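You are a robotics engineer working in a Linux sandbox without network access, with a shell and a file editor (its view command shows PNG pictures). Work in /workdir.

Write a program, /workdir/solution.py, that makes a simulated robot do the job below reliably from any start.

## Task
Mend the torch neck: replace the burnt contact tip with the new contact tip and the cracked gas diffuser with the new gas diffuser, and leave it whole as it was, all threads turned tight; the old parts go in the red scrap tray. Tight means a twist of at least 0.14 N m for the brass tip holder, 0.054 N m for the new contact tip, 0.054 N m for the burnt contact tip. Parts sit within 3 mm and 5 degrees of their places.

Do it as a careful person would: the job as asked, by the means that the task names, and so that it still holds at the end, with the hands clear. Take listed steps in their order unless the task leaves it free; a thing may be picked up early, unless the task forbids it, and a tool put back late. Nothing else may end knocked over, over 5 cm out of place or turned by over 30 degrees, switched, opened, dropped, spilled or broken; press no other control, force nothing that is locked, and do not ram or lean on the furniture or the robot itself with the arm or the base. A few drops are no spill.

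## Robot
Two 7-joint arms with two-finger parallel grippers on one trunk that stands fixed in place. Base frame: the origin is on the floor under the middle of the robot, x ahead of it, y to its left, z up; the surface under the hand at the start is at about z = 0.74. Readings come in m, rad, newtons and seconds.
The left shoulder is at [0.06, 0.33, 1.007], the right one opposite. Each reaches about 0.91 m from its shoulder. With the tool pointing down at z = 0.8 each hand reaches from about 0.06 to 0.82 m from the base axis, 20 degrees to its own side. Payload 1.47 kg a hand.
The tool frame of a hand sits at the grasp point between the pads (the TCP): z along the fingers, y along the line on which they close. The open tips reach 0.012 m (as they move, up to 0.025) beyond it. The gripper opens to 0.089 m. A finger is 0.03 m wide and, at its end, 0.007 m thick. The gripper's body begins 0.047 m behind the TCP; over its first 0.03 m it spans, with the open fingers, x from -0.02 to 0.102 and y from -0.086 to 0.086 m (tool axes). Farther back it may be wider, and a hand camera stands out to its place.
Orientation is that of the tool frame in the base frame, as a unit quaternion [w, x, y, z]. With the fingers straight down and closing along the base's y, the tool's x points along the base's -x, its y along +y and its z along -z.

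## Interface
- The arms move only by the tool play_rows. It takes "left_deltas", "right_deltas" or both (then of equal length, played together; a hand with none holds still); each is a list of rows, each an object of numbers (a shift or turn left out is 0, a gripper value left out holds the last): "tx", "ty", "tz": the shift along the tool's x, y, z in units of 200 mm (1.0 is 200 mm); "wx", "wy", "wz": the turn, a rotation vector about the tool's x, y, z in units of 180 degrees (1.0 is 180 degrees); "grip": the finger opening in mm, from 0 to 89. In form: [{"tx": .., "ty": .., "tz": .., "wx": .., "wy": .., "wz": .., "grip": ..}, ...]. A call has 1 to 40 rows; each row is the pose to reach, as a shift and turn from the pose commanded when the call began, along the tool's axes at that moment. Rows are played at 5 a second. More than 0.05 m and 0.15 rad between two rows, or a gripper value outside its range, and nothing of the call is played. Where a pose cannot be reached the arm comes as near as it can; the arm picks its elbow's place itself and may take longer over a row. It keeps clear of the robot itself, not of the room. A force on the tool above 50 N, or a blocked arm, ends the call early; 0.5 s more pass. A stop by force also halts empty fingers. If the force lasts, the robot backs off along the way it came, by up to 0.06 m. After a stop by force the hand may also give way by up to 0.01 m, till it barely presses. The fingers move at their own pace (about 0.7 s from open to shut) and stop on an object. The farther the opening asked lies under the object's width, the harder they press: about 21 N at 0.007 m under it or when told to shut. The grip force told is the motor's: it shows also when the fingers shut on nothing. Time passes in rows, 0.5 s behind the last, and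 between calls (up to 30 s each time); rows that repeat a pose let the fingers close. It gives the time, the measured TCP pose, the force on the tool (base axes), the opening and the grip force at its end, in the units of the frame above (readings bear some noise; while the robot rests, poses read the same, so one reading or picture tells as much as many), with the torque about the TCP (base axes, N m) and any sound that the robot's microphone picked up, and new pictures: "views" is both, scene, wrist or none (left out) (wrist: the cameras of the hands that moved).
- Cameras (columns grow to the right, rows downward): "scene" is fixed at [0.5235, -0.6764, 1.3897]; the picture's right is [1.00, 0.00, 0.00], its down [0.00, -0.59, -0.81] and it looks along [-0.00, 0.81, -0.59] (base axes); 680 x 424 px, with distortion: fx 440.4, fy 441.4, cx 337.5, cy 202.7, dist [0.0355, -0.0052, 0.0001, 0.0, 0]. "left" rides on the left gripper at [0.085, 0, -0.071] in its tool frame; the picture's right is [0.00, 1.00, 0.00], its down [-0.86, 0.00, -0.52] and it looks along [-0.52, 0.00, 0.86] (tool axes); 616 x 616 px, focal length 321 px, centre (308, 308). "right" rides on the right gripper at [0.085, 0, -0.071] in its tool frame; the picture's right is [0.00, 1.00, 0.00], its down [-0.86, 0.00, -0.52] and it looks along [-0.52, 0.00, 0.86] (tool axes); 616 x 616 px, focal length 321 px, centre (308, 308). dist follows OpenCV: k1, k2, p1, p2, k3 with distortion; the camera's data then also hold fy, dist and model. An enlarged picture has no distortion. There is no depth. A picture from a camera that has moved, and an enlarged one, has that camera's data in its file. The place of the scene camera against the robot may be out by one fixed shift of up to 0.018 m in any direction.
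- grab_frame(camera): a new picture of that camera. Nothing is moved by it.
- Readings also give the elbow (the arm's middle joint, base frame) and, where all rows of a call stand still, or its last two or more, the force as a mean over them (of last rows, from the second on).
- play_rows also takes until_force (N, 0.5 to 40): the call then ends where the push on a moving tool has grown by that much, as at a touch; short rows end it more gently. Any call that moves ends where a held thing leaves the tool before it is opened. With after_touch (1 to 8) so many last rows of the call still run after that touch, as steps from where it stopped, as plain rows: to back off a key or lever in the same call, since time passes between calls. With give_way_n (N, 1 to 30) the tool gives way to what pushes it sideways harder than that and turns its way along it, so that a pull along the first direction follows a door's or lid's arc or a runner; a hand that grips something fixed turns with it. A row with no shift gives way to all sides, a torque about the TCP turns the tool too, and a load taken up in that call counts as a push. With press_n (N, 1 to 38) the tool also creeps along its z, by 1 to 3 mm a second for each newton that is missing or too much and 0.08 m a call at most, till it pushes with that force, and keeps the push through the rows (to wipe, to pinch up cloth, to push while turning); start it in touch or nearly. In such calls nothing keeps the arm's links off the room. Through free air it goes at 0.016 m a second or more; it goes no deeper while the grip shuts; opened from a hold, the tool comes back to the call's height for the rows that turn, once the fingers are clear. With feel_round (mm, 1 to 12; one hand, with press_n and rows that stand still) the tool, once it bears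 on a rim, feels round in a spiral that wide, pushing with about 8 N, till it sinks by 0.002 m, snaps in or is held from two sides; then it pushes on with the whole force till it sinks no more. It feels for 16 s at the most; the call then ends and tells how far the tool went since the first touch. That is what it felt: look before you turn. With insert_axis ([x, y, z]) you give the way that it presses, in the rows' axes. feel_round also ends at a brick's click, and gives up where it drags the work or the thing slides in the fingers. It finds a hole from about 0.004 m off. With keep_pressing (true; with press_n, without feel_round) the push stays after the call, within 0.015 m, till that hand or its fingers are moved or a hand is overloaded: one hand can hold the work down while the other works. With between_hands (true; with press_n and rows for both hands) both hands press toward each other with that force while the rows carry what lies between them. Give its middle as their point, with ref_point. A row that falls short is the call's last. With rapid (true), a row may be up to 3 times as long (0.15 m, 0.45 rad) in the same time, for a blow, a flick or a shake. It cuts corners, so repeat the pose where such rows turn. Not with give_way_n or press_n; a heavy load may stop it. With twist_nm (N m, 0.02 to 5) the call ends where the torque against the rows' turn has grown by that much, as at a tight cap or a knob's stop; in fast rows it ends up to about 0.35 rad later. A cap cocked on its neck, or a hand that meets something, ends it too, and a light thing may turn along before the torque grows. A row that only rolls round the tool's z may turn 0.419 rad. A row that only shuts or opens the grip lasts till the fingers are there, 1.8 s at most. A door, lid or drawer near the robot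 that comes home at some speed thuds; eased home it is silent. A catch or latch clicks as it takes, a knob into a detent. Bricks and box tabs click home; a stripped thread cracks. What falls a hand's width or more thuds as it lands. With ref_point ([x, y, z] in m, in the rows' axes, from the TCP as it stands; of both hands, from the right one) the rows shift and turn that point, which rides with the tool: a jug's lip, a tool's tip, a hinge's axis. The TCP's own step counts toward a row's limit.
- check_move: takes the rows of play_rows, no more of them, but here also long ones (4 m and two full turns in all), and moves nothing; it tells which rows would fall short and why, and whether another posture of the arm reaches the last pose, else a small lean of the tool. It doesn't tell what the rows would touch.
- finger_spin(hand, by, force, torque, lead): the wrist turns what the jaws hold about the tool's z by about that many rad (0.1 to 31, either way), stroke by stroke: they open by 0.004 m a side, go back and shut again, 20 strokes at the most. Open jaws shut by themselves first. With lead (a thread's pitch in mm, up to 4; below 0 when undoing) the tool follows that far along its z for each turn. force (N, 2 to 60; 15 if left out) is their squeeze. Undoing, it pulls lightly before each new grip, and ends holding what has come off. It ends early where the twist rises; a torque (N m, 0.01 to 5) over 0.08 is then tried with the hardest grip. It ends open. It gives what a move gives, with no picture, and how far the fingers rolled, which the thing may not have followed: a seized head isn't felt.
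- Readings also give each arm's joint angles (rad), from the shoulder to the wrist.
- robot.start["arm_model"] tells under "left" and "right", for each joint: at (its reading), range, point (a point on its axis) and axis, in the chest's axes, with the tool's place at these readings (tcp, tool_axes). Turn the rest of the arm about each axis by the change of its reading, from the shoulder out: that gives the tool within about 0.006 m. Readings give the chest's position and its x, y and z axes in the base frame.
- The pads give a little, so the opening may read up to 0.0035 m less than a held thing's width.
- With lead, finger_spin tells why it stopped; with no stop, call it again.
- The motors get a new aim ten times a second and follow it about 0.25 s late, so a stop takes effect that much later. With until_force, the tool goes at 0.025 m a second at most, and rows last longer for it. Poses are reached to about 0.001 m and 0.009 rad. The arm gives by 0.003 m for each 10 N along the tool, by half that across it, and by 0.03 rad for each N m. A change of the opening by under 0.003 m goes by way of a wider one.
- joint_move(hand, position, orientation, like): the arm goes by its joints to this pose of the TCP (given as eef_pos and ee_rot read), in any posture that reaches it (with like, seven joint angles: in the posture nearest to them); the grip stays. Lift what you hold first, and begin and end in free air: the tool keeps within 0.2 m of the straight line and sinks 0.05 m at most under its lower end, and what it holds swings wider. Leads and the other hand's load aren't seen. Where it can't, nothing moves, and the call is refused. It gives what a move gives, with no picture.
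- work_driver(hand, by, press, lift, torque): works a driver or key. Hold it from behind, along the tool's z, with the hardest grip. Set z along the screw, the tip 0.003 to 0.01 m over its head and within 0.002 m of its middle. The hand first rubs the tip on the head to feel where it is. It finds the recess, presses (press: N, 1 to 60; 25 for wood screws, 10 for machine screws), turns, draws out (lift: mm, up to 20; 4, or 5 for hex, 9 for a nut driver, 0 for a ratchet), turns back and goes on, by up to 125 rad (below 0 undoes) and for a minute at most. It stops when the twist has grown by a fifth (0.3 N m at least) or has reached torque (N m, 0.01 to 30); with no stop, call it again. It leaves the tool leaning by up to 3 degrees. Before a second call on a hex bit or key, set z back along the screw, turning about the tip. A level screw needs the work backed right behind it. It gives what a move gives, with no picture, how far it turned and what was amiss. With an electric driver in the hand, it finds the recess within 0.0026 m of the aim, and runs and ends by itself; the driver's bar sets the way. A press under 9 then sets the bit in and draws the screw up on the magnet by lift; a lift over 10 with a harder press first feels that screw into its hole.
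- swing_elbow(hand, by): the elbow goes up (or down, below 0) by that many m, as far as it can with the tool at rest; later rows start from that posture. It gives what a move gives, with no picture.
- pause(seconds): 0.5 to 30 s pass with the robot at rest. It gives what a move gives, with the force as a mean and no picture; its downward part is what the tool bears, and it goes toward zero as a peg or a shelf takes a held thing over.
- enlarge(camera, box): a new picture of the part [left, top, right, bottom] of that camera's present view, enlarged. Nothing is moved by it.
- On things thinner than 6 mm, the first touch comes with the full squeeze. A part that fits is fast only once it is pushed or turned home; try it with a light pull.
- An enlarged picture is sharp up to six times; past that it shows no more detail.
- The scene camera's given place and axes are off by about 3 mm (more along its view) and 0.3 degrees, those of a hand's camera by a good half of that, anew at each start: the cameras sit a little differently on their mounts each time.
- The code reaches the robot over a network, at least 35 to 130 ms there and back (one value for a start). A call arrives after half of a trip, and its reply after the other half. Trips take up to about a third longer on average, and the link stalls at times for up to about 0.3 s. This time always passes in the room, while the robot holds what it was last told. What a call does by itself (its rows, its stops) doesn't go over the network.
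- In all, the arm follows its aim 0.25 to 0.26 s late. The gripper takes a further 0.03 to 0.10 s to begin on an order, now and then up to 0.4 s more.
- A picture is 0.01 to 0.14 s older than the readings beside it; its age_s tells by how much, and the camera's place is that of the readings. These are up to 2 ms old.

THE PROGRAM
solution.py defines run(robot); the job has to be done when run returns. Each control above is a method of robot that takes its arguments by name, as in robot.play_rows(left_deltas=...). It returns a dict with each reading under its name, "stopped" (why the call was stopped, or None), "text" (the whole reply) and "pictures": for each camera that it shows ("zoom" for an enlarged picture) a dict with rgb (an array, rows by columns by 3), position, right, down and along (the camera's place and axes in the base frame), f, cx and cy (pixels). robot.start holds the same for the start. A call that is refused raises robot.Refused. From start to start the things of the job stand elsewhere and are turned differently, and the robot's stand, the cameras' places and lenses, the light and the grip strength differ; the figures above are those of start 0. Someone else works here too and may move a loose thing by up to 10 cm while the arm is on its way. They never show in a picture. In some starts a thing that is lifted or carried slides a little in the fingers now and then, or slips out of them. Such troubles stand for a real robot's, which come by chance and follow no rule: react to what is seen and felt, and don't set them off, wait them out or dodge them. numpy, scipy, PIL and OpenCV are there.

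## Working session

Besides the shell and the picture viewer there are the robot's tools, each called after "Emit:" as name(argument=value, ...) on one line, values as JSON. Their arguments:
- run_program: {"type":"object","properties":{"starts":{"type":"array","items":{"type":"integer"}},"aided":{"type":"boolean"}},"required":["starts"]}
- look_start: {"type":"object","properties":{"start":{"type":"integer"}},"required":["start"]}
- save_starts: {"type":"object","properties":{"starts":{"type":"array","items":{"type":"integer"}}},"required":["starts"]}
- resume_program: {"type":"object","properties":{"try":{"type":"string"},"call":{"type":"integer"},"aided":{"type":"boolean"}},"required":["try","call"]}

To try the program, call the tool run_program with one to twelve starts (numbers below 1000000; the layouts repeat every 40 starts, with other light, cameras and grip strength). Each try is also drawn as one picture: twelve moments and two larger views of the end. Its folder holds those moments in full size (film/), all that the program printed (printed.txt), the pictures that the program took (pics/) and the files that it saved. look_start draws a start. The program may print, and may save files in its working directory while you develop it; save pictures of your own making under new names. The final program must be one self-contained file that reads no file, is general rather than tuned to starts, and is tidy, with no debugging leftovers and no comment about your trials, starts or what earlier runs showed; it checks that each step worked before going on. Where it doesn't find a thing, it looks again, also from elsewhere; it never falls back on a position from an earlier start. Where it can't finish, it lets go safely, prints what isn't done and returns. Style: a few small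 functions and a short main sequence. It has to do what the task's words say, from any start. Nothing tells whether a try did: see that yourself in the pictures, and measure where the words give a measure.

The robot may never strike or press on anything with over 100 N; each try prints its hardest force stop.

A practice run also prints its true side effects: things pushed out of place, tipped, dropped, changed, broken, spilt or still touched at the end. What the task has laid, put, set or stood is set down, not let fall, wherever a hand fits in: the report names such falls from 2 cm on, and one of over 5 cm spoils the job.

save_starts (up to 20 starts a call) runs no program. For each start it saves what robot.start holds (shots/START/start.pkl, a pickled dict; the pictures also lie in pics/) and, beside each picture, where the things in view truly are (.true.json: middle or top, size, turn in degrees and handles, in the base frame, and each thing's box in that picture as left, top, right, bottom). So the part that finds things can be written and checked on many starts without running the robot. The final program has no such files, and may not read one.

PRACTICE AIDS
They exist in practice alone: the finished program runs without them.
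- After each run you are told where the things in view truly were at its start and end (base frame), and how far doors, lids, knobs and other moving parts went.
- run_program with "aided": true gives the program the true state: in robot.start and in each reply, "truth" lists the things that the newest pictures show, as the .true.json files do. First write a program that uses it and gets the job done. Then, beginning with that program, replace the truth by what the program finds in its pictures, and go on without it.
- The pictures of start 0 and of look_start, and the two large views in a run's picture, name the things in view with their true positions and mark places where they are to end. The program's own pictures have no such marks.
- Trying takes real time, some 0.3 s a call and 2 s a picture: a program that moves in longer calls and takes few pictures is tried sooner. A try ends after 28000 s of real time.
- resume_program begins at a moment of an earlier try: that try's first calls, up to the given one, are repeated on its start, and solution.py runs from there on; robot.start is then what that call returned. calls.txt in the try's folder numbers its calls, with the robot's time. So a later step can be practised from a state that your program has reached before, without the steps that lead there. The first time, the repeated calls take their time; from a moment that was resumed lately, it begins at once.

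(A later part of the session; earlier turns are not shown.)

```bash
cd /workdir && cat src/c_hand.py src/d_bench.py
```

```text
class Part:
    """A loose part. Heights: seat, of its foot on the torch over the table; hold, of the fingertips over its
    foot when it is taken standing; waist, of the point over its foot where it is pinched when it lies."""

    def __init__(self, name, shape, colour, seat, hold, waist):
        self.name, self.shape, self.colour = name, shape, colour
        self.seat, self.hold, self.waist, self.width = TABLE + seat, hold, waist, 2 * shape.radius
        self.pose, self.last_seen, self.on_torch = None, None, False

    def seated(self, torch, height=0.0):
        """Its pose on a torch at that place, so far above its seat."""
        return Pose(at(torch, self.seat + height + self.shape.length / 2), UP)


class Hand:
    """One arm with its gripper and camera."""

    def __init__(self, robot, name, readings):
        self.robot, self.name, self.readings = robot, name, readings
        self.side = 1 if name == 'left' else -1
        self.shoulder = np.array(readings['chest position']) + readings['arm_model'][name]['point'][0]
        first = View(readings['pictures'][name])
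        self.lens = (self.rot.inv().apply(first.pos - self.pos), self.rot.inv().as_matrix() @ first.axes, first)
        self.grey = np.median(first.rgb[100:FINGER_ROW].reshape(-1, 3), axis=0)
        self.offset, self.still, self.torch, self.load, self.held = np.zeros(3), True, None, None, None

    def call(self, control, **arguments):
        try:
            reply = getattr(self.robot, control)(**arguments)
        except self.robot.Refused as refusal:
            raise Retry(f'the robot refused a move: {refusal}')
        self.readings.update(reply)
        self.still = control in ('pause', 'grab_frame', 'enlarge')
        trace(self, control, arguments, reply)  # DEBUG
        return reply

    def read(self, what):
        return np.array(self.readings[f'{self.name}_{what}'])

    @property
    def pos(self):
        return self.read('eef_pos')

    @property
    def rot(self):
        return Rot.from_quat(np.roll(self.read('ee_rot'), -1))

    @property
    def width(self):
        return float(self.read('gripper_width'))

    def bearing(self, point):
        return np.degrees(np.arctan2(point[1] - self.shoulder[1], point[0] - self.shoulder[0]))

    @property
    def angles(self):
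        """Yaw, counted through the wrist's whole range, and pitch."""
        _, across, along = self.rot.as_matrix().T
        yaw = np.degrees(np.arctan2(-across[0], across[1]))
        wound = self.bearing(self.pos) + self.side * (np.degrees(self.read('joint angles')[6]) + 180)
        return np.array([yaw + 360 * np.round((wound - yaw) / 360), np.degrees(np.arctan2(along @ heading(yaw), -along[2]))])

    def wind(self, yaw, point):
        """The same yaw within the wrist's range at that point, or None in the wrist's dead sector."""
        turn = self.side * (yaw - self.bearing(point)) % 360
        return self.bearing(point) + self.side * turn if 24 < turn < 325 else None

    def reaches(self, pos, rot):
        along = rot.apply(UP)
        wrist = pos - 0.247 * along - self.shoulder
        depth = wrist @ along
        stretch = np.hypot(depth, np.linalg.norm(wrist - depth * along) - 0.076)
        return 0.22 < stretch < 0.636 and wrist[0] > 0.1 and wrist[1] * self.side > -0.52

    def holds(self, part):
        return -0.0045 < self.width - part.width < 0.003

    def rest(self):
        """Wait till the arm and the fingers are still, and make sure that the load is still there."""
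        if not self.still:
            self.call('pause', seconds=0.5)
        if self.load and not self.holds(self.load):
            part, self.load = self.load, None
            part.last_seen, part.on_torch = self.pos, apart(self.pos, self.torch) < 0.05
            raise Retry(f'the {part.name} slipped out of the fingers')

    def play(self, poses, grip=None, **options):
        """Play poses given in the base frame as rows; returns why they stopped, or None."""
        back, rows = self.rot.inv(), []
        for pos, rot in poses:
            steps = np.r_[back.apply(pos - self.pos) / 0.2, (back * rot).as_rotvec() / np.pi]
            rows.append(dict(zip(('tx', 'ty', 'tz', 'wx', 'wy', 'wz'), steps.tolist())))
            if grip is not None:
                rows[-1]['grip'] = round(grip * 1000, 1)
        stopped = self.call('play_rows', **{f'{self.name}_deltas': rows}, **options)['stopped']
        if self.load and (stopped or not self.holds(self.load)):
            self.rest()
        return stopped

    def glide(self, pos, angles=None, step=0.04, **options):
        """Go along a straight line, step m a row; returns why it stopped early, or None."""
        while True:
            here, now = self.pos, self.angles
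            turn = np.zeros(2) if angles is None else angles - now
            count = int(max(np.linalg.norm(pos - here) / step, np.abs(turn).sum() / 7.5)) + 1
            shares = np.arange(1, min(count, 22) + 1) / count
            poses = [(here + s * (pos - here), self.rot if angles is None else orient(*(now + s * turn))) for s in shares]
            stopped = self.play(poses, **options)
            progress = np.linalg.norm(self.pos - here) / step + np.abs(self.angles - now).sum() / 7.5
            if stopped or count <= 22 or progress < 8:
                return stopped

    def is_at(self, pos, angles):
        return np.linalg.norm(pos - self.pos) < 0.0025 and np.abs(self.angles - angles).max() < 1.5

    def move(self, pos, angles, grip=None, **options):
        """Go to a pose through free air."""
        for _ in range(3):
            if not self.is_at(pos, angles) or (grip and abs(self.width - grip) > 0.003):
                self.glide(pos, angles, grip=grip, **options)
        if not self.is_at(pos, angles):
            raise Retry(f'the {self.name} hand did not get where it was sent')

    def centre(self, point):
        """Close in on the vertical through a point by small nudges, as the joints move in steps."""
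        for _ in range(6):
            self.rest()
            if apart(self.pos, point) < 0.0005:
                break
            self.glide(self.pos + 0.6 * at(point - self.pos, 0))

    def clear_height(self):
        """The height at which the hand and its load pass over the torch."""
        hang = 0 if self.load is None else self.load.shape.length / 2 + self.held.middle[2]
        return max(TRAVEL_Z, TORCH_TOP + 0.012 + hang)

    def rise(self):
        if self.pos[2] < self.clear_height() - 0.005:
            self.glide(at(self.pos, self.clear_height()), step=0.025)

    def travel(self, pos, angles, **options):
        """Rise and cross above everything on the table, to end over pos."""
        self.rise()
        self.move(at(pos, max(pos[2], self.clear_height())), angles, **options)

    def lower(self, z, force=4, step=0.005):
        """Go straight down to z, or only until something is touched; tells whether something was."""
        return bool(self.glide(at(self.pos, z), step=step, until_force=force))

    def grip(self, width):
        self.play([(self.pos, self.rot)], grip=width)

    def seize(self, part, pose):
        """Shut the fingers on a part that has this pose; they centre it between them."""
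        self.grip(0)
        if not self.holds(part):
            self.grip(part.width + 0.014)
            raise Retry(f'the fingers missed the {part.name}')
        middle, axis = self.to_tool(pose)
        self.load, self.held = part, Pose(middle * [1, 0, 1], unit(axis * [1, 0, 1]))
        part.pose, part.on_torch = None, False

    def release(self):
        part, self.load = self.load, None
        part.pose = None if part.on_torch else self.to_base(self.held)
        self.grip(self.width + 0.012)

    def to_tool(self, pose):
        return Pose(self.rot.inv().apply(pose.middle - self.pos), self.rot.inv().apply(pose.axis))

    def to_base(self, pose):
        return Pose(self.pos + self.rot.apply(pose.middle), self.rot.apply(pose.axis))

    def upright_pitch(self):
        """The pitch at which the load stands upright."""
        x, _, z = self.held.axis
        return np.degrees(np.arctan2(-x, -z))

    def look(self):
        self.rest()
        return View(self.call('grab_frame', camera=self.name)['pictures'][self.name], self.offset)

    def zoom(self, point, radius):
        """An enlarged picture of the ball of that radius round a point."""
        self.rest()
        place, axes, lens = self.lens
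        local = (self.rot.inv().apply(point - self.pos) - place) @ axes - self.offset
        half = int(np.clip(lens.f * radius / local[2], 52, 300))
        u, v = np.clip(lens.centre + lens.f * local[:2] / local[2], half, len(lens.rgb) - half).astype(int).tolist()
        reply = self.call('enlarge', camera=self.name, box=[u - half, v - half, u + half, v + half])
        return View(reply['pictures']['zoom'], self.offset)

    def inspect(self):
        """Look at the load; if it has slid in the fingers, note how it sits now and return True."""
        view = self.zoom(self.to_base(self.held).middle, 0.55 * self.load.shape.length + 0.016)
        x, y, z = self.rot.as_matrix().T
        shape, pose = Pinched(self.load.shape, y), self.to_base(self.held)
        _, unmoved = fit(shape, view, pose, shifts(*np.eye(3) * 0.0006))
        wide = np.vstack([shifts(0.004 * x, 0.012 * z, 0.0005 * y), turns(0.25 * y)])
        found, support = fit(shape, view, pose, wide)
        show('inspect', self, self.load, view, found, support, unmoved)  # DEBUG
        slid = support > max(unmoved + 0.12, HELD_SUPPORT)
        if slid:
            self.held = self.to_tool(found)
        return slid
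GRID = np.stack(np.meshgrid(np.arange(0.16, 0.92, CELL), np.arange(-0.56, 0.62, CELL), indexing='ij'), -1)


def colour_masks(rgb, grey):
    """Which pixels are copper, red, blue, white or dark, judged against the table's grey."""
    tone = cv2.GaussianBlur(rgb.astype(np.float32), (0, 0), 0.7) / grey + 0.01
    r, g, b = np.moveaxis(tone, 2, 0)
    masks = {'copper': (r > 1.25 * g) & (g > 1.22 * b) & (r > 0.33) & (r < 2.6 * g),
             'red': (r > 2.2 * g) & (g < 1.3 * b) & (r > 0.3),
             'blue': (b > 1.4 * r) & (b > 1.18 * g) & (b > 0.25)}
    masks['dark'] = (tone.max(2) < 0.52) & (b < 1.6 * r) & (r < 2.2 * g)
    plain = ~np.any(list(masks.values()), axis=0)
    around = cv2.blur(g * plain, (45, 45)) / (cv2.blur(plain * 1.0, (45, 45)) + 1e-6)
    masks['white'] = plain & (g > 1.17 * around) & (r > b)
    return masks


def has_colour(part, view, pose, grey):
    """Whether the picture shows the part's colour within its outline."""
    hull = cv2.convexHull(view.pixel(part.shape.edges(pose, view.pos)[0]).astype(np.int32))
    inside = cv2.fillConvexPoly(np.zeros(view.rgb.shape[:2], np.uint8), hull, 1) > 0
    r, g, b = np.percentile(view.rgb[inside] / grey, 65, axis=0) if inside.any() else np.zeros(3)
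    say(f'   colour {part.name} {r:.2f} {g:.2f} {b:.2f}')  # DEBUG
    return {'copper': r > 0.42 and r > 1.5 * b, 'white': b > 0.62 and r < 1.4 * b, 'dark': r < 0.62 and b < 0.55}[part.colour]


def from_above(view, mask, z):
    """A picture's mask as a map over GRID, for things at the level z."""
    pixels = view.pixel(np.dstack([GRID, np.full(GRID.shape[:2], z)])).astype(np.float32)
    return cv2.remap(mask.astype(np.uint8), pixels, None, cv2.INTER_NEAREST) > 0


def blobs(mask):
    """The points of each connected patch of a map."""
    labels, _ = ndimage.label(ndimage.binary_closing(mask), np.ones((3, 3)))
    return [GRID[box][labels[box] == i + 1] for i, box in enumerate(ndimage.find_objects(labels))]


def column(middle, radius, top):
    """Points on an upright cylinder that stands on the table."""
    ring = np.array([at(middle, 0) + radius * heading(a) for a in range(0, 360, 30)])
    return np.vstack([ring + z * UP for z in np.arange(top, TABLE, -0.012)])


def gripper_boxes(opening):
    """Boxes (lowest and highest corner, tool frame) that enclose the gripper."""
    half, knuckle = opening / 2, 0.055 + 0.4 * opening
    finger = [((-0.015, half, 0.015), (0.015, half + 0.008, FINGERTIP)),
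              ((-0.015, half, -0.012), (0.015, half + 0.014, 0.016)),
              ((-0.015, half, -0.028), (0.015, half + 0.021, -0.012))]
    body = [((-0.018, -knuckle, -0.075), (0.018, knuckle, -0.028)), ((-0.028, -0.052, -0.07), (0.034, 0.052, -0.045)),
            ((-0.038, -0.052, -0.15), (0.038, 0.052, -0.07)), ((-0.055, -0.018, -0.117), (0, 0.018, -0.08)),
            ((0.07, -0.017, -0.1), (0.108, 0.017, -0.065)), ((0, -0.012, -0.13), (0.08, 0.012, -0.08)),
            ((-0.045, -0.045, -0.3), (0.045, 0.045, -0.15))]
    return np.sort(np.vstack([finger, np.array(finger) * [1, -1, 1], body]), axis=1)


class Bench:
    """The two hands and what is known of the things on the table."""

    def __init__(self, robot):
        readings = dict(robot.start)
        self.hands = [Hand(robot, name, readings) for name in ('right', 'left')]
        self.hand = self.hands[0]
        self.nozzle = Part('nozzle', NOZZLE_SHAPE, 'copper', seat=0.0987, hold=0.026, waist=0.04)
        self.old_tip = Part('burnt contact tip', TIP_SHAPE, 'dark', seat=0.147, hold=0.011, waist=0.02)
        self.new_tip = Part('new contact tip', TIP_SHAPE, 'copper', seat=0.147, hold=0.011, waist=0.02)
        self.old_diffuser = Part('cracked gas diffuser', DIFFUSER_SHAPE, 'dark', seat=0.134, hold=0.004, waist=0.018)
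        self.new_diffuser = Part('new gas diffuser', DIFFUSER_SHAPE, 'white', seat=0.134, hold=0.004, waist=0.018)
        self.parts = [self.nozzle, self.old_tip, self.old_diffuser, self.new_tip, self.new_diffuser]
        self.torch = self.tray = self.view = self.masks = None
        self.blue = np.zeros(GRID.shape[:2], bool)

    def park(self, hand):
        place = np.array([0.36, 0.43 * hand.side, 1.08])
        if np.linalg.norm(hand.pos - place) > 0.02:
            hand.travel(place, (60 * hand.side, 0))

    def use(self, hand):
        """Make room for this hand."""
        self.park(self.hands[hand is self.hands[0]])
        self.hand = hand
        return hand

    def look(self):
        """Take a picture with the working hand and note the blue things in it; tells whether it shows the tray."""
        view = self.view = self.hand.look()
        clear = np.zeros(view.rgb.shape[:2], bool)
        clear[:FINGER_ROW - 70 * bool(self.hand.load)] = True
        self.masks = {name: mask & clear for name, mask in colour_masks(view.rgb, self.hand.grey).items()}
        seen = from_above(view, clear, BLOCK_TOP)
        self.blue[seen] = from_above(view, self.masks['blue'], BLOCK_TOP)[seen]
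        red = cv2.morphologyEx(self.masks['red'].astype(np.uint8), cv2.MORPH_CLOSE, np.ones((9, 9), np.uint8))
        red = from_above(view, red, TRAY_RIM) & from_above(view, red, TABLE + 0.008)
        patches = [patch for patch in blobs(red) if len(patch) * CELL ** 2 > 0.001]
        if patches:
            middle, size, turn = cv2.minAreaRect(np.vstack(patches).astype(np.float32) * 1000)
            say(f'   tray {np.round(middle)} {np.round(size)} {turn:.0f}')  # DEBUG
            if np.abs(np.sort(size)[::-1] / 1000 - TRAY_SIZE).max() < 0.014:
                self.tray = Pose(at(middle, 0) / 1000, heading(turn + 90 * (size[1] > size[0])))
                return True
        return False

    def scan(self):
        """Look over the table from one place after another."""
        for hand in sorted(self.hands, key=lambda hand: hand is not self.hand):
            for x, y, z, yaw in (0.49, 0.06, 1.15, 0), (0.5, 0.24, 1.13, 15), (0.34, 0.1, 1.15, 0), (0.56, 0.14, 1.07, 90):
                self.use(hand).travel(np.array([x, y * hand.side, z]), (yaw * hand.side, 0))
                yield self.look()

    def tray_margin(self, point):
        """How far a point lies inside the tray's outline."""
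        if self.tray is None:
            return -1
        away = at(point, 0) - self.tray.middle
        return (TRAY_SIZE / 2 - np.abs([away @ self.tray.axis, away @ np.cross(UP, self.tray.axis)])).min()

    def floor(self, point):
        """The height of what a part rests on at this point."""
        ahead, aside = (at(point, 0) - self.torch)[:2]
        on_plate = -0.03 < ahead < 0.085 and abs(aside) < 0.04
        return TABLE + (0.004 if self.tray_margin(point) > 0 else 0.006 * on_plate)

    def spot_torch(self):
        """Find the nozzle as an upright streak of copper in the latest picture."""
        levels = np.linspace(self.nozzle.seat + 0.008, TORCH_TOP - 0.008, 7)
        votes = ndimage.gaussian_filter(np.mean([from_above(self.view, self.masks['copper'], z) for z in levels], axis=0), 3)
        if votes.max() > 0.6:
            pose = self.nozzle.seated(GRID[np.unravel_index(votes.argmax(), votes.shape)])
            view = self.hand.zoom(pose.middle, 0.06)
            pose, support = fit(NOZZLE_SHAPE, view, pose, shifts(*np.diag([0.015, 0.015, 0.005])))
            show('torch', self.hand, self.nozzle, view, pose, support)  # DEBUG
            if support > SUPPORT:
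                self.torch = at(pose.middle, 0)

    def resting(self, part, place, axis):
        shape = part.shape
        return Pose(at(place, self.floor(place) + (shape.length / 2 if abs(axis[2]) > 0.5 else shape.radius)), axis)

    def examine(self, part, place, axes, spread):
        """The part's pose, if an enlarged picture shows it near that place with about one of these axes."""
        view = self.hand.zoom(self.resting(part, place, axes[0]).middle, 0.55 * part.shape.length + spread + 0.008)
        best, most = None, SUPPORT
        for axis in axes:
            wide = np.vstack([shifts(*np.eye(3)[:2] * spread), turns(0.2 * UP)][:1 + (abs(axis[2]) < 0.5)])
            pose, support = fit(part.shape, view, self.resting(part, place, axis), wide,
                                shifts(UP * (0.003 if self.hand.torch is None else 0.0003)))
            if support > most:
                best, most = pose, support
            if most > SUPPORT + 0.2:
                break
        show('examine', self.hand, part, view, best or pose, most if best else support)  # DEBUG
        return best if best and has_colour(part, view, best, self.hand.grey) else None

    def spot(self, part):
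        """Look for a loose part where it was, then at the likeliest patches of its colour in the latest picture."""
        shape, places = part.shape, []
        if part.pose:
            part.last_seen = part.pose.middle
            part.pose = self.examine(part, part.last_seen, [part.pose.axis], 0.008)
        for patch in blobs(from_above(self.view, self.masks[part.colour], TABLE + 0.35 * shape.length + 0.004)):
            place = patch.mean(0)
            if 0.12 < len(patch) * CELL ** 2 / (part.width * shape.length) < 3 and place[0] < self.torch[0] + 0.22:
                places.append(place)
        expected = self.torch - [0.1, 0, 0] if part.last_seen is None else part.last_seen
        places.sort(key=lambda place: apart(place, expected) + 4 * max(place[0] - self.torch[0] - 0.11, 0)
                    + 0.3 * (self.floor(place) > TABLE and part.colour != 'dark'))
        for place in places[:4]:
            part.pose = part.pose or self.examine(part, place, [UP, *map(heading, range(0, 360, 20)), -UP],
                                                  0.008 + 0.15 * shape.length)
        return part.pose is not None

    def find(self, part):
        """Look for a loose part from where the hand is, then from all over the table."""
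        self.look()
        if not (self.spot(part) or any(self.spot(part) for _ in self.scan())):
            raise Retry(f'the {part.name} is nowhere to be seen')

    def obstacles(self, but=None):
        """Points on everything that stands on the table."""
        points = [column(self.torch, 0.014, TORCH_TOP), column(self.torch + [0.02, 0, 0], 0.014, TABLE + 0.08),
                  column(self.torch + [0.04, 0, 0], 0.02, TABLE + 0.05)]
        blue = GRID[::2, ::2][ndimage.binary_opening(self.blue)[::2, ::2]]
        points.append(np.c_[blue, np.full(len(blue), BLOCK_TOP)])
        if self.tray:
            sides = np.array([self.tray.axis, np.cross(UP, self.tray.axis)]) * TRAY_SIZE[:, None] / 2
            rim = np.array([(a, b)[::way] for a in np.linspace(-1, 1, 21) for b in (-1, 1) for way in (1, -1)]) @ sides
            points += [self.tray.middle + rim + z * UP for z in (TRAY_RIM, TRAY_RIM - 0.012)]
        for part in self.parts:
            if part.pose and part is not but:
                ends = [part.pose.middle + share * part.shape.length * part.pose.axis for share in (-0.4, 0, 0.4)]
                points += [column(end, part.shape.radius, max(end[2], TABLE) + part.shape.radius) for end in ends]
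        return np.vstack(points)

    def clearance(self, tcp, rot, opening, obstacles):
        """The least gap that the gripper keeps, here and straight above; the leaflet leans away behind the work."""
        boxes = gripper_boxes(opening)
        local = rot.inv().apply(obstacles[np.linalg.norm((obstacles - tcp)[:, :2], axis=1) < 0.25] - tcp)[:, None]
        gaps = np.linalg.norm(np.maximum(np.maximum(boxes[:, 0] - local, local - boxes[:, 1]), 0), axis=2)
        corners = tcp + rot.apply(np.array([corner for box in boxes for corner in product(*box.T)]))
        leaflet = max(self.torch[0] + 0.1, tcp[0] + 0.035) + 0.65 * (corners[:, 2] - TABLE) - corners[:, 0]
        return min(gaps.min(initial=1), leaflet.min(), corners[48:, 2].min() - TABLE)

    def plan(self, hands, options, opening, but):
        """The cheapest (hand, tcp, angles) among the options (cost, tcp, yaw, pitch) that is in reach and clear."""
        obstacles, best, least = self.obstacles(but), None, np.inf
        for hand, (cost, tcp, yaw, pitch) in product(hands, options):
            yaw = hand.wind(yaw, tcp)
            if yaw is None:
                continue
            cost += abs(yaw - hand.angles[0]) / 400 + 0.3 * (hand is not self.hand)
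            rot = orient(yaw, pitch)
            if cost < least and hand.reaches(tcp, rot) and hand.reaches(at(tcp, TRAVEL_Z), rot):
                gap = self.clearance(tcp, rot, opening, obstacles)
                cost += 100 * max(0.014 - gap, 0)
                if gap > 0.002 and cost < least:
                    best, least = (hand, tcp, (yaw, pitch)), cost
        return best

    def free_spots(self, part):
        """Places on the robot's side of the torch, the roomiest and nearest first."""
        obstacles = self.obstacles(part)
        spots = [self.torch + [x, y, 0] for x in np.arange(-0.24, -0.01, 0.02) for y in np.arange(-0.24, 0.25, 0.02)]
        room = [min(np.linalg.norm((obstacles - spot)[:, :2], axis=1).min(), 0.11) for spot in spots]
        merit = [r - 0.1 * apart(spot, self.hand.pos) - 0.1 * abs(spot[1]) for r, spot in zip(room, spots)]
        return [spots[i] for i in np.argsort(merit)[::-1] if room[i] > 0.04 and spots[i][0] > 0.34]

    def torch_hands(self):
        """The hands that can work upright over the torch, the working one first."""
        hands = [hand for hand in self.hands if hand.reaches(at(self.torch, TRAVEL_Z), DOWN)]
        return sorted(hands, key=lambda hand: hand is not self.hand)
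```

```bash
cd /workdir && cat src/e_job.py src/z_debug.py
```

```text
def over_torch(bench, hand, turn=45, **options):
    """Bring a hand upright over the torch, its wrist wound by that many degrees from its stop."""
    angles = (hand.bearing(bench.torch) + hand.side * turn, 0)
    if hand is not bench.hand or apart(hand.pos, bench.torch) > 0.005 or abs(hand.angles[1]) > 3:
        bench.use(hand).travel(bench.torch, angles)
    if hand.pos[2] < TORCH_TOP + 0.04:
        hand.glide(at(hand.pos, TORCH_TOP + 0.045), step=0.015)
    hand.move(at(bench.torch, TORCH_TOP + 0.045), angles, **options)


def nozzle_miss(bench, hand, aim, radius):
    """How far from its expected place the hand's camera sees the nozzle on the torch, and the camera's axes."""
    expected = bench.nozzle.seated(bench.torch)
    view = hand.zoom(expected.middle + aim * UP, radius)
    pose, support = fit(NOZZLE_SHAPE, view, expected, shifts(*np.eye(3) * 0.012))
    show('calib', hand, bench.nozzle, view, pose, support)  # DEBUG
    if support < SUPPORT:
        raise Retry('the nozzle is not where it was seen')
    return pose.middle - expected.middle, view.axes


def calibrate(bench, hand):
    """Find the camera's mounting error, and the torch's exact place, from the nozzle seen from three sides."""
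    misses, effects = [], []
    for turn in (215, 130, 45):
        over_torch(bench, hand, turn, grip=0.05)
        miss, axes = nozzle_miss(bench, hand, 0.02, 0.036)
        misses.extend(miss)
        effects.extend(np.c_[np.eye(3)[:, :2], -axes])
    errors = np.linalg.lstsq(effects, misses, rcond=None)[0]
    say(f'calibrated {hand.name} torch {bench.torch[:2] + errors[:2]} offset {errors[2:] * 1000} miss {np.abs(effects @ errors - misses).max() * 1000:.2f}')  # DEBUG
    if np.abs(effects @ errors - misses).max() > 0.001:
        raise Retry('the views of the nozzle disagree')
    bench.torch = hand.torch = bench.torch + at(errors, 0)
    hand.offset = errors[2:]


def calibrate_afar(bench, hand):
    """Find the camera's mounting error from one view of the nozzle, whose place is known."""
    toward = hand.bearing(bench.torch)
    place = at(bench.torch - 0.085 * heading(toward), TRAVEL_Z + 0.01)
    bench.use(hand).travel(place, (toward + 25 * hand.side, 0), grip=0.089)
    miss, axes = nozzle_miss(bench, hand, 0, 0.055)
    hand.offset, hand.torch = -miss @ axes, bench.torch
    say(f'calibrated afar {hand.name} offset {hand.offset * 1000}')  # DEBUG


def survey(bench):
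    """Find the torch, the tray and the new parts, and calibrate both hand cameras."""
    for _ in bench.scan():
        if bench.torch is None:
            bench.spot_torch()
        if bench.torch is not None:
            found = [part.pose or bench.spot(part) for part in (bench.new_tip, bench.new_diffuser)]
            if all(found) and bench.tray:
                break
    else:
        raise Retry('the torch, the tray and the new parts were not all found')
    near = bench.torch_hands()
    if not near:
        raise Stuck('the torch is out of reach')
    for hand in near + bench.hands:
        if hand.torch is None:
            (calibrate if hand in near else calibrate_afar)(bench, hand)
    for part in bench.nozzle, bench.old_tip, bench.old_diffuser:
        part.on_torch = True


def height_on_torch(bench, hand, part):
    """How far above its seat the part sits on the torch; None if it is not there."""
    over_torch(bench, hand, grip=0.05)
    span = 0.12 * part.shape.length + 0.006
    home = part.seated(hand.torch)
    view = hand.zoom(home.middle + 0.008 * UP, 0.4 * part.shape.length + 0.02)
    pose, support = fit(part.shape, view, part.seated(hand.torch, 0.8 * span), shifts(*np.diag([0.0003, 0.0003, span])))
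    show('on torch', hand, part, view, pose, support)  # DEBUG
    part.on_torch = support > SEATED_SUPPORT and has_colour(part, view, pose, hand.grey)
    say(f'   height {part.name} {(pose.middle[2] - home.middle[2]) * 1000:.1f} {part.on_torch}')  # DEBUG
    return pose.middle[2] - home.middle[2] if part.on_torch else None


def reach_round_torch(bench, hand, fingertips, opening, turn=45):
    """Lower the open fingers round the torch until their tips are at that height."""
    over_torch(bench, hand, turn, grip=opening)
    if hand.lower(fingertips + FINGERTIP, force=6):
        raise Retry('the fingers met something on the torch')
    hand.centre(hand.torch)


def spin(hand, by, **options):
    return hand.call('finger_spin', hand=hand.name, by=by, lead=np.copysign(THREAD_PITCH, by), **options)['text']


def take_off(bench, hand, part):
    """Take a part off the torch, if it is there: a tip unscrews, the others pull off."""
    height = height_on_torch(bench, hand, part)
    if height is None:
        return
    reach_round_torch(bench, hand, part.seat + height + part.hold, part.width + 0.014)
    held = hand.to_tool(part.seated(hand.torch, height))
    if part.shape is TIP_SHAPE and height < 0.005:
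        if not any('come off' in spin(hand, -31, force=force) for force in (20, 60, 60)):
            raise Retry(f'the {part.name} does not come off')
    hand.seize(part, hand.to_base(held))
    hand.glide(hand.pos + 0.022 * UP, step=0.003)
    hand.inspect()
    hand.rise()


def grasps(bench, part, pitches):
    """Ways (cost, tcp, yaw, pitch) to pinch a resting part with the lowest corner of the fingers."""
    (middle, axis), shape, options = part.pose, part.shape, []
    if lies(part.pose):
        gap, depth, middle = 0.0015, shape.radius - 0.0015, middle + (part.waist - shape.length / 2) * axis
        yaws = np.degrees(np.arctan2(axis[1], axis[0])) + np.array([0, 180])
    else:
        gap, depth, yaws = part.hold, 0.4 * (shape.length - part.hold), range(0, 360, 15)
    for yaw, pitch in product(yaws, pitches):
        cos, sin, _ = np.abs(heading(pitch))
        inward = min(depth / max(2 * sin, 1e-6), 0.015)
        pinch = orient(yaw, pitch).apply([np.sign(pitch) * (0.015 - inward), 0, FINGERTIP - (depth - inward * sin) / cos])
        options.append((abs(pitch) / 12, at(middle, bench.floor(middle) + gap + depth) - pinch, yaw, pitch))
    return options


def choose_grasp(bench, part, hands, upright):
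    """The best way to take a part: fit for the torch if it can be, else so that it can be turned or moved."""
    if lies(part.pose):
        righting = [way for way in grasps(bench, part, [-58]) if heading(way[2]) @ part.pose.axis > 0]
        choices = [(bench.hands, righting)] * upright
    else:
        choices = [(hands, grasps(bench, part, [0] if part.pose.axis[2] > 0 or not upright else [32, -58]))]
    for some, options in choices + [(bench.hands, grasps(bench, part, [0, 15, -15, 28, -28, -40]))]:
        way = bench.plan(some, options, part.width + 0.014, part)
        if way:
            return way
    raise Stuck(f'the {part.name} cannot be grasped where it is')


def pick(bench, part, hands, upright):
    """Take a loose part from the table, looking again from above it and on the way down."""
    if part.pose is None:
        bench.find(part)
    for looks in range(5):
        hand, tcp, angles = choose_grasp(bench, part, hands, upright)
        if looks and hand is bench.hand and apart(hand.pos, tcp) < 0.012 and np.abs(hand.angles - angles).max() < 20:
            break
        bench.use(hand).travel(tcp, angles, grip=part.width + 0.014)
        bench.find(part)
    else:
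        raise Retry(f'the {part.name} does not stay put')
    say(f'pick {part.name} {hand.name} {tcp} {np.round(angles)}')  # DEBUG
    top = part.width if lies(part.pose) else part.shape.length - part.hold
    hand.travel(tcp, angles, grip=part.width + 0.014)
    hand.move(tcp + (top + 0.015) * UP, angles, step=0.025)
    pose = bench.examine(part, part.pose.middle, [part.pose.axis], 0.005)
    if pose is None:
        raise Retry(f'the {part.name} is no longer where it was')
    tcp, part.pose = tcp + at(pose.middle - part.pose.middle, 0), pose
    hand.move(tcp + (top + 0.006) * UP, angles)
    if hand.lower(tcp[2] + 0.003, force=3):
        raise Retry(f'the fingers met something beside the {part.name}')
    hand.glide(tcp, angles)
    hand.seize(part, pose)
    hand.glide(hand.pos + 0.03 * UP, step=0.01)
    hand.rise()


def placings(bench, hand, place, pitches):
    """Ways (cost, tcp, yaw, pitch) to bring the load to rest at a place."""
    shape, options = hand.load.shape, []
    for yaw, pitch in product(range(0, 360, 15), pitches):
        rot = orient(yaw, pitch)
        axis = rot.apply(hand.held.axis)
        height = shape.length / 2 * abs(axis[2]) + shape.radius * np.hypot(*axis[:2])
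        handy = axis @ heading(hand.bearing(place) + 40 * hand.side)
        options.append((abs(pitch) / 12 + 3 * handy, at(place, bench.floor(place) + height) - rot.apply(hand.held.middle), yaw, pitch))
    return options


def put_down(bench, places, pitches):
    """Set the load down at the first of the places in reach; looks from above first. Tells whether it did."""
    hand, before = bench.hand, None
    part = hand.load
    for _ in range(4):
        ways = (bench.plan([hand], placings(bench, hand, place, pitches()), part.width + 0.012, part) for place in places())
        way = next(filter(None, ways), None)
        if way is None:
            return False
        _, tcp, angles = way
        if before is not None and apart(tcp, before) < 0.02:
            break
        hand.travel(tcp, angles)
        hand.inspect()
        bench.look()
        before = tcp
    say(f'put {part.name} {hand.name} {tcp} {np.round(angles)}')  # DEBUG
    hand.travel(tcp, angles)
    hand.glide(tcp + 0.03 * UP, angles, step=0.025)
    if not hand.lower(tcp[2] + 0.005):
        hand.lower(tcp[2] - 0.012, force=2, step=0.001)
    say(f'   touched at {(hand.pos[2] - tcp[2]) * 1000:.1f} mm, force {hand.read("force")}')  # DEBUG
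    hand.release()
    hand.glide(hand.pos + (part.shape.length - part.hold + 0.005) * UP, step=0.008)
    hand.rise()
    return True


def set_aside(bench, takers):
    """Set the load down, standing if it can be, on a free spot that one of the takers reaches."""
    hand = bench.hand

    def places():
        return [spot for spot in bench.free_spots(hand.load)
                if any(taker.reaches(at(spot, TRAVEL_Z + 0.02), DOWN) for taker in takers)]

    def pitches():
        quarters = (hand.upright_pitch() + np.array([0, 90, -90, 180]) + 180) % 360 - 180
        return [pitch for pitch in quarters if -62 < pitch < 38][:1]

    if not put_down(bench, places, pitches):
        raise Stuck(f'there is no room to set the {hand.load.name} down')


def fetch(bench, part):
    """Get a part upright into a hand that reaches the torch, setting it down on the way as often as it takes."""
    for _ in range(6):
        if bench.hand.load is None:
            pick(bench, part, bench.torch_hands(), upright=True)
        hand = bench.hand
        if hand in bench.torch_hands() and abs(hand.upright_pitch()) < 3:
            hand.travel(bench.torch, (hand.bearing(bench.torch) + hand.side * 45, 0))
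            if not hand.inspect() or part is bench.nozzle and abs(hand.upright_pitch()) < 3:
                return hand
        set_aside(bench, bench.torch_hands())
    raise Retry(f'the {part.name} does not sit well in the fingers')


def tray_places(bench, part):
    """Places in the tray, starting from one end of it for the tip and from the other for the diffuser."""
    along = bench.tray.axis * np.sign(bench.tray.axis[1]) * (1 if part is bench.old_tip else -1)
    places = [bench.tray.middle + a * along + b * np.cross(UP, along) for a in (0.022, 0, -0.022) for b in (0, 0.012, -0.012)]
    others = [other.pose.middle for other in bench.parts if other.pose and other is not part]
    return [place for place in places if all(apart(place, other) > 0.028 for other in others)]


def scrap(bench, part):
    """Take an old part off the torch and see it into the tray."""
    if part.on_torch:
        take_off(bench, min(bench.torch_hands(), key=lambda hand: apart(hand.shoulder, bench.tray.middle)), part)
    for _ in range(4):
        if bench.hand.load is None:
            bench.find(part)
            if bench.tray_margin(part.pose.middle) > 0.005:
                return
            pick(bench, part, [min(bench.hands, key=lambda hand: apart(hand.shoulder, bench.tray.middle))], upright=False)
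        if not put_down(bench, lambda: tray_places(bench, part), lambda: (0, 15, -15, 30, -30)):
            set_aside(bench, [hand for hand in bench.hands if hand is not bench.hand])
    raise Retry(f'the {part.name} is not in the tray')


def remove_nozzle(bench):
    """Pull the nozzle off and stand it aside."""
    if bench.nozzle.on_torch:
        take_off(bench, bench.torch_hands()[0], bench.nozzle)
    if bench.hand.load:
        set_aside(bench, bench.torch_hands())
    bench.find(bench.nozzle)


def tighten(hand, by, torque, force):
    """Screw in until the torque has been reached twice."""
    reached = 0
    for _ in range(5):
        reached += 'rose to the torque' in spin(hand, by, torque=torque, force=force)
        if reached == 2:
            return
    raise Retry('the thread does not come tight')


def tighten_holder(bench):
    hand = bench.torch_hands()[0]
    flats = 120 - hand.side * hand.bearing(bench.torch) % 60
    reach_round_torch(bench, hand, HEXAGON + 0.0015, 0.032, turn=flats)
    tighten(hand, 3, torque=0.2, force=30)


def insert(bench, part, entry, depth):
    """Fetch a part and bring its foot down the torch's axis past the level entry, by depth at least."""
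    hand = fetch(bench, part)
    angles = (hand.angles[0], hand.upright_pitch())
    home = part.seated(hand.torch).middle - orient(*angles).apply(hand.held.middle)
    start = home + (entry - part.seat) * UP
    hand.move(start + 0.005 * UP, angles, step=0.02)
    hand.centre(start)
    hand.lower(home[2] - 0.001, force=3, step=0.0015)
    say(f'   insert {part.name}: in by {(start - hand.pos) * 1000} force {hand.read("force")}')  # DEBUG
    if hand.pos[2] > start[2] - depth:
        hand.play([(hand.pos, hand.rot)] * 2, press_n=8, feel_round=3)
        say(f'   felt round: in by {(start - hand.pos) * 1000} force {hand.read("force")}')  # DEBUG
    if hand.pos[2] > start[2] - depth:
        hand.rise()
        set_aside(bench, bench.torch_hands())
        raise Retry(f'the {part.name} did not go in')
    part.on_torch = True
    return hand


def is_home(bench, part):
    height = height_on_torch(bench, bench.torch_hands()[0], part) if part.on_torch else None
    return height is not None and abs(height) < 0.0012


def fit_diffuser(bench):
    part = bench.new_diffuser
    if part.on_torch:
        take_off(bench, bench.torch_hands()[0], part)
    insert(bench, part, HOLDER_TOP, 0.012).release()
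    if not is_home(bench, part):
        raise Retry(f'the {part.name} is not home')


def fit_tip(bench):
    part = bench.new_tip
    if part.on_torch:
        take_off(bench, bench.torch_hands()[0], part)
    hand = insert(bench, part, HOLDER_TOP, 0.001)
    hand.load = None
    tighten(hand, 31, torque=0.078, force=20)
    if not is_home(bench, part):
        raise Retry(f'the {part.name} is not home')


def fit_nozzle(bench):
    """Slide the nozzle on, then push it home by its rim with the fingertips."""
    part, hand = bench.nozzle, bench.torch_hands()[0]
    if not part.on_torch or height_on_torch(bench, hand, part) is None:
        hand = insert(bench, part, TORCH_TOP, 0.06)
        hand.release()
    over_torch(bench, hand)
    hand.grip(0.012)
    hand.centre(hand.torch)
    hand.lower(TORCH_TOP + FINGERTIP - 0.012, force=25, step=0.002)
    say(f'   pushed to {(hand.pos[2] - TORCH_TOP - FINGERTIP) * 1000:.1f} force {hand.read("force")}')  # DEBUG
    if not is_home(bench, part):
        raise Retry(f'the {part.name} is not home')


def attempt(bench, step, *parts):
    """Do a step, and do it again when something goes amiss."""
    for _ in range(5):
        try:
            return step(bench, *parts)
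        except Retry as trouble:
            last = trouble
            say(f'RETRY {step.__name__}: {trouble}')  # DEBUG
    raise Stuck(last)


def withdraw(bench):
    """Set down what is held, and take both hands clear."""
    if bench.hand.load:
        set_aside(bench, bench.hands)
    for hand in sorted(bench.hands, key=lambda hand: hand is not bench.hand):
        bench.park(hand)


def run(robot):
    bench = Bench(robot)
    start(robot, bench)  # DEBUG
    steps = [('finding the things', survey), ('taking the nozzle off', remove_nozzle),
             ('scrapping the burnt tip', scrap, bench.old_tip), ('scrapping the cracked diffuser', scrap, bench.old_diffuser),
             ('tightening the holder', tighten_holder), ('fitting the new diffuser', fit_diffuser),
             ('fitting the new tip', fit_tip), ('putting the nozzle back', fit_nozzle)]
    try:
        while steps:
            say(f'== {steps[0][0]}')  # DEBUG
            attempt(bench, *steps[0][1:])
            steps.pop(0)
    except Stuck as trouble:
        say(f'STUCK {trouble}')  # DEBUG
        print(f'Stopped, as {trouble}. Not done: {", ".join(step[0] for step in steps)}.')
    try:
        attempt(bench, withdraw)
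    except Stuck as trouble:
        print(f'The hands are not clear, as {trouble}.')
    finish(bench)  # DEBUG
import pickle
np.set_printoptions(precision=4, suppress=True, linewidth=200)
_dbg = dict(n=0, t=0, log=None, ims=[], truth={}, events=[], pic=None)
def say(text):
    if _dbg['log'] is None: _dbg['log'] = open('log.txt', 'w')
    _dbg['log'].write(f"[{_dbg['t']:6.1f}] {text}\n"); _dbg['log'].flush()
    if text.startswith(('RETRY', 'STUCK', 'SLID')): _dbg['events'].append(f"{_dbg['t']:.0f} {text}")
def start(robot, bench):
    _dbg['bench'] = bench
def trace(hand, control, arguments, reply):
    _dbg['t'] = reply.get('t', _dbg['t']); _dbg['n'] += 1
    if control in ('grab_frame', 'enlarge'):
        _dbg['truth'] = {t['name']: t for t in reply.get('truth') or []}
        _dbg['pic'] = list(reply['pictures'].values())[0]
        return
    extra = [l for l in reply['text'].split('\n') if l and not l.startswith(('left_', 'right_', 'chest', 't:', 'right joints', 'left joints'))]
    rows = arguments.get(hand.name + '_deltas')
    opts = {k: v for k, v in arguments.items() if not k.endswith('deltas') and k not in ('hand', 'seconds')}
    if rows and 'grip' in rows[-1]: opts['grip'] = rows[-1]['grip']
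    say(f"      .{_dbg['n']} {hand.name[0]} {control[:6]} {len(rows or [])} {opts or ''} p{hand.pos} a{hand.angles.round(1)} w{hand.width*1000:.1f}/{hand.read('gripper_force')} F{hand.read('force')} Tz{hand.read('torque')[2]} j{hand.read('joint angles').round(1)} {'!! ' + str(extra) if (extra and control != 'pause') or reply['stopped'] or 'heard' in reply['text'] else ''}")
def show(tag, hand, part, view, pose, support, unmoved=None):
    im = np.clip(view.rgb[:, :, ::-1] * 1.4, 0, 255).astype(np.uint8).copy()
    for p in view.pixel(part.shape.edges(pose, view.pos)[0]):
        if np.all(np.abs(p) < 3000): cv2.circle(im, (int(p[0] * 16), int(p[1] * 16)), 22, (0, 255, 0), -1, cv2.LINE_AA, 4)
    im = cv2.resize(im, (220, 220), interpolation=cv2.INTER_AREA)
    cv2.putText(im, f"{_dbg['t']:.0f} {tag[:7]} {part.name[:9]} {support:.2f}", (2, 14), 0, 0.42, (0, 255, 255), 1)
    _dbg['ims'].append(im)
    ims = _dbg['ims'] + [np.zeros_like(im)] * (-len(_dbg['ims']) % 8)
    cv2.imwrite('fits.jpg', np.vstack([np.hstack(ims[i:i + 8]) for i in range(0, len(ims), 8)]))
    local = hand.to_tool(pose)
    true = _dbg['truth'].get('copper nozzle' if part.name == 'nozzle' else part.name)
    if tag == 'inspect':
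        where = f'u={unmoved:.2f} tool {(local.middle * 1000).round(1)} ax {local.axis.round(3)} exp {(hand.held.middle * 1000).round(1)}'
        if true: where += f" TRUE {(hand.rot.inv().apply(np.array(true['centre']) - hand.pos) * 1000).round(1)} tilt {true['tilt']}"
        if support > max(unmoved + 0.12, HELD_SUPPORT): say(f'SLID {part.name} by {((local.middle - hand.held.middle) * 1000).round(1)} {np.degrees(local.axis[0] - hand.held.axis[0]):.1f} deg')
    else:
        where = f'{pose.middle} ax {pose.axis.round(2)}' + (f" TRUE {true['centre']} tilt {true['tilt']}" if true else '')
    say(f"   see#{_dbg['n']} {tag} {part.name} {hand.name[0]} s={support:.2f} {where}")
    meta = dict(tag=tag, n=_dbg['n'], part=part.name, offset=hand.offset, pos=hand.pos, quat=hand.rot.as_quat(), held=tuple(hand.held) if hand.held else None, pose=tuple(pose), true=true, grey=hand.grey, support=support,
                cam={k: v for k, v in _dbg['pic'].items() if k != 'rgb'})
    _dbg.setdefault('meta', []).append(meta)
    pickle.dump(_dbg['meta'], open('meta.pkl', 'wb'))
def finish(bench):
    print('t', _dbg['t'], 'calls', _dbg['n'])
    for e in _dbg['events'][:12]: print(e[:110])
```

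```bash
cd /workdir && cat tmp/off.py tmp/o2.py && ls runs | tail -30 && grep -h "inspect" runs/018_start5/log.txt runs/018_start17/log.txt | cut -c1-200
```

```text
import pickle,glob,json,os,sys,numpy as np,cv2
g={}
def load():
    s='\n\n'.join(open(f'/workdir/src/{p}.py').read() for p in ['a_base','b_vision','c_hand','d_bench'])
    exec(''.join(l for l in s.splitlines(True) if '# DEBUG' not in l),g); return g
def items(pattern,tag=None):
    for d in sorted(glob.glob('/workdir/runs/'+pattern)):
        if not os.path.exists(d+'/meta.pkl'): continue
        files=sorted(glob.glob(d+'/pics/*_zoom.json')); keys=[]
        for f in files:
            j=json.load(open(f)); keys.append([j['f']/100,j['cx']/100,j['cy']/100,*(np.array(j['position'])*100)])
        keys=np.array(keys); used=0
        for m in pickle.load(open(d+'/meta.pkl','rb')):
            c=m['cam']; dist=np.abs(keys-[c['f']/100,c['cx']/100,c['cy']/100,*(np.array(c['position'])*100)]).sum(1)
            ok=[i for i in np.nonzero(dist<0.05)[0] if i>=used]
            if not ok: continue
            used=ok[0]
            if tag and m['tag'] not in tag: continue
            m['file']=files[used][:-5]+'.png'; m['run']=os.path.basename(d); yield m
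def view(m):
    return g['View'](dict(m['cam'],rgb=cv2.imread(m['file'])[:,:,::-1].copy()),m['offset'])
def draw(v,shape,poses,label='',size=420,gain=1.6):
    im=np.clip(v.rgb[:,:,::-1]*gain,0,255).astype(np.uint8).copy()
    for pose,col in zip(poses,[(0,255,0),(0,0,255),(255,255,0)]):
        for p in v.pixel(shape.edges(pose,v.pos)[0]):
            if np.all(np.abs(p)<3000): cv2.circle(im,(int(p[0]*16),int(p[1]*16)),14,col,-1,cv2.LINE_AA,4)
    im=cv2.resize(im,(size,size),interpolation=cv2.INTER_AREA); cv2.putText(im,label,(2,14),0,0.45,(0,255,255),1); return im
def sheet(ims,cols,out):
    ims=ims+[np.zeros_like(ims[0])]*(-len(ims)%cols)
    cv2.imwrite(out,np.vstack([np.hstack(ims[i:i+cols]) for i in range(0,len(ims),cols)]))
import sys; sys.path.insert(0,'/workdir/tmp')
from off import *
G=load(); globals().update({k:v for k,v in G.items() if k not in('__name__',)})
np.set_printoptions(precision=2,suppress=True,linewidth=200)
data=[];tor=[]
for m in items('01[78]_start*',('inspect','on torch')):
    if 'tip' not in m['part'] or not m['true']: continue
    if m['tag']=='on torch':
        if m['support']>0.5: tor.append((m,view(m)))
        continue
    rot=Rot.from_quat(m['quat']); T=rot.inv().apply(np.array(m['true']['centre'])-m['pos'])
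    if m['true']['tilt']>2 or abs(T[2]-0.0198)>0.0015 or m['run'] in('018_start7','018_start12'): continue
    data.append((m,view(m),rot,T))
print(len(data),len(tor))
def shape(R=5.9,t=3.9,sh=6.8,top=3.6,L=33.1,cz=25.4,ch=0.6,f=3.2):
    return Shape((0.6,0),(f,0),(t,1.2),(t,sh),(R-ch,sh),(R,sh+ch),(R,cz),(top,L-0.7),(top-0.7,L),(0.6,L))
for name,sh in [('now',shape()),('R6',shape(R=6)),('R6 t4',shape(R=6,t=4)),('R6.1 t4',shape(R=6.1,t=4)),('R6 t4 top3.7',shape(R=6,t=4,top=3.7)),('R6 t4 top3.5',shape(R=6,t=4,top=3.5)),('R6 t4 L33.5',shape(R=6,t=4,L=33.5,sh=7,cz=25.7)),('R6 t4 L33.8',shape(R=6,t=4,L=33.8,sh=7.2,cz=26))]:
    out={'new':[],'bur':[]}
    for m,v,rot,T in data:
        x,y,z=rot.as_matrix().T
        pose=Pose(m['pos']+rot.apply(T*[1,0,1]),UP)
        wide=np.vstack([shifts(0.003*x,0.003*z,0.0007*y),turns(0.08*y)])
        p,s=fit(Pinched(sh,y),v,pose,wide)
        d=rot.inv().apply(p.middle-pose.middle)*1000
        out[m['part'][:3]].append([d[0],d[2],np.degrees(rot.inv().apply(p.axis)[0]),s])
    h=[]
    for m,v in tor:
        p,s=fit(sh,v,Pose(at(m['pose'][0],0.9035),UP),shifts(*np.diag([0.0003,0.0003,0.003]))); h.append([p.middle[2]*1000-903.5,s])
    print(f'{name:14s}',*[f'{k} {np.median(o,0)} sd {np.std(o,0)[:3]}' for k,o in out.items()],'torch',np.median(h,0))
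014_start0
015_start0
016_start0
016_start1
017_start0
017_start1
018_start10
018_start11
018_start12
018_start17
018_start2
018_start3
018_start4
018_start5
018_start6
018_start7
018_start8
018_start9
019_start12
019_start13
019_start14
019_start15
019_start16
019_start18
019_start2
019_start47
019_start52
019_start7
019_start87
019_start92
[  63.0]    see#47 inspect nozzle l s=0.53 u=0.78 tool [-4.1 -0.7 14.5] ax [-0.075  0.    -0.997] exp [ 0.3 -0.  10.6] TRUE [-0.1 -0.3 11.7] tilt 1
[  68.0]    see#51 inspect nozzle l s=0.57 u=0.80 tool [-2.9 -0.8 13.1] ax [-0.042 -0.    -0.999] exp [ 0.3 -0.  10.6] TRUE [-0.8  0.3 11.6] tilt 1
[ 217.2]    see#78 inspect burnt contact tip r s=0.76 u=0.77 tool [ 1.7  0.4 17.2] ax [ 0.03 -0.   -1.  ] exp [ 0.1  0.  18.2] TRUE [-0.   0.1 19.8] tilt 0
[ 222.6]    see#82 inspect burnt contact tip r s=0.74 u=0.74 tool [ 1.9  0.3 17.2] ax [ 0.031  0.    -1.   ] exp [ 0.1  0.  18.2] TRUE [-0.2 -0.5 19.5] tilt 1
[ 254.9]    see#108 inspect cracked gas diffuser r s=0.77 u=0.77 tool [-0.4  0.4 19.4] ax [ 0.006 -0.    -1.   ] exp [-0.3 -0.  19.2] TRUE [-0.6  0.4 19.6] tilt 0
[ 260.1]    see#112 inspect cracked gas diffuser r s=0.83 u=0.83 tool [-0.8  0.2 19.4] ax [ 0.004 -0.    -1.   ] exp [-0.3 -0.  19.2] TRUE [-0.5 -0.1 19.2] tilt 0
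[ 324.8]    see#149 inspect new gas diffuser r s=0.74 u=0.74 tool [-0.2  0.1 20.4] ax [-0.004 -0.    -1.   ] exp [ 0.   0.  20.4] TRUE [-0.4  0.  20.3] tilt 1
[ 364.8]    see#180 inspect new contact tip l s=0.81 u=0.80 tool [ 2.1 -0.8 16.6] ax [ 0.034  0.    -0.999] exp [ 0.4  0.  19.4] TRUE [-0.2 -0.4 18.8] tilt 0
[ 507.0]    see#212 inspect nozzle l s=0.29 u=0.16 tool [ 0.5  0.4 15.3] ax [-0.25   0.    -0.968] exp [-0.   0.  11.1] TRUE [ 6.3  0.5 40.5] tilt 20
[ 541.2]    see#239 inspect nozzle l s=0.76 u=0.73 tool [ 5.4 -0.4 16.5] ax [0.527 0.    0.85 ] exp [ 3.6 -0.  15.2] TRUE [ 4.5 -0.6 14.6] tilt 90
[  66.4]    see#46 inspect nozzle l s=0.77 u=0.62 tool [ 0.  -0.7 11.2] ax [-0.021 -0.    -1.   ] exp [ 0.1 -0.  11.2] TRUE [ 0.4  0.2 12. ] tilt 1
[  70.8]    see#50 inspect nozzle l s=0.81 u=0.81 tool [-0.3 -0.7 11.6] ax [-0.02 -0.   -1.  ] exp [ 0.  -0.7 11.2] TRUE [ 0.2 -0.4 11.9] tilt 0
[ 226.6]    see#82 inspect burnt contact tip r s=0.70 u=0.71 tool [ 2.3  0.1 16.9] ax [ 0.032 -0.    -0.999] exp [ 0.4  0.  18.6] TRUE [-0.1  0.2 20.1] tilt 0
[ 232.6]    see#86 inspect burnt contact tip r s=0.71 u=0.71 tool [ 2.3 -0.  16.5] ax [ 0.038  0.    -0.999] exp [ 0.4  0.  18.6] TRUE [ 0.1  0.1 20.3] tilt 1
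[ 263.8]    see#111 inspect cracked gas diffuser r s=0.71 u=0.71 tool [-0.2  0.1 20.6] ax [ 0.004 -0.    -1.   ] exp [ 0.4  0.  20.8] TRUE [ 0.4 -0.3 20.4] tilt 0
[ 269.7]    see#115 inspect cracked gas diffuser r s=0.82 u=0.81 tool [-0.1 -0.  21. ] ax [ 0.  0. -1.] exp [ 0.4  0.  20.8] TRUE [ 0.5 -0.1 21.1] tilt 0
[ 350.4]    see#164 inspect new gas diffuser l s=0.72 u=0.72 tool [-0.5 -0.9 20. ] ax [ 0.001  0.    -1.   ] exp [-0.5  0.  20.2] TRUE [-0.2 -0.6 20.9] tilt 0
[ 397.7]    see#199 inspect new contact tip r s=0.63 u=0.50 tool [ 1.2  0.2 24.5] ax [-1.     0.    -0.025] exp [ 3.2 -0.  20. ] TRUE [ 3.8 -0.1 22.5] tilt 91
[ 442.9]    see#226 inspect new contact tip l s=0.70 u=0.72 tool [-10.2   0.3  22.9] ax [-0.436  0.    -0.9  ] exp [-10.8   0.   23.2] TRUE [-11.   -0.4  24.1] tilt 0
[ 478.0]    see#251 inspect new contact tip l s=0.79 u=0.79 tool [ 0.6 -0.6 17.8] ax [ 0.033  0.    -0.999] exp [ 0.2  0.  19.6] TRUE [ 0.1  0.1 19.7] tilt 0
[ 619.2]    see#280 inspect nozzle l s=0.79 u=0.79 tool [ 0.4 -0.3 10.1] ax [ 0.001  0.    -1.   ] exp [ 0.5 -0.  10.7] TRUE [ 1.3 -0.  10.5] tilt 0
```

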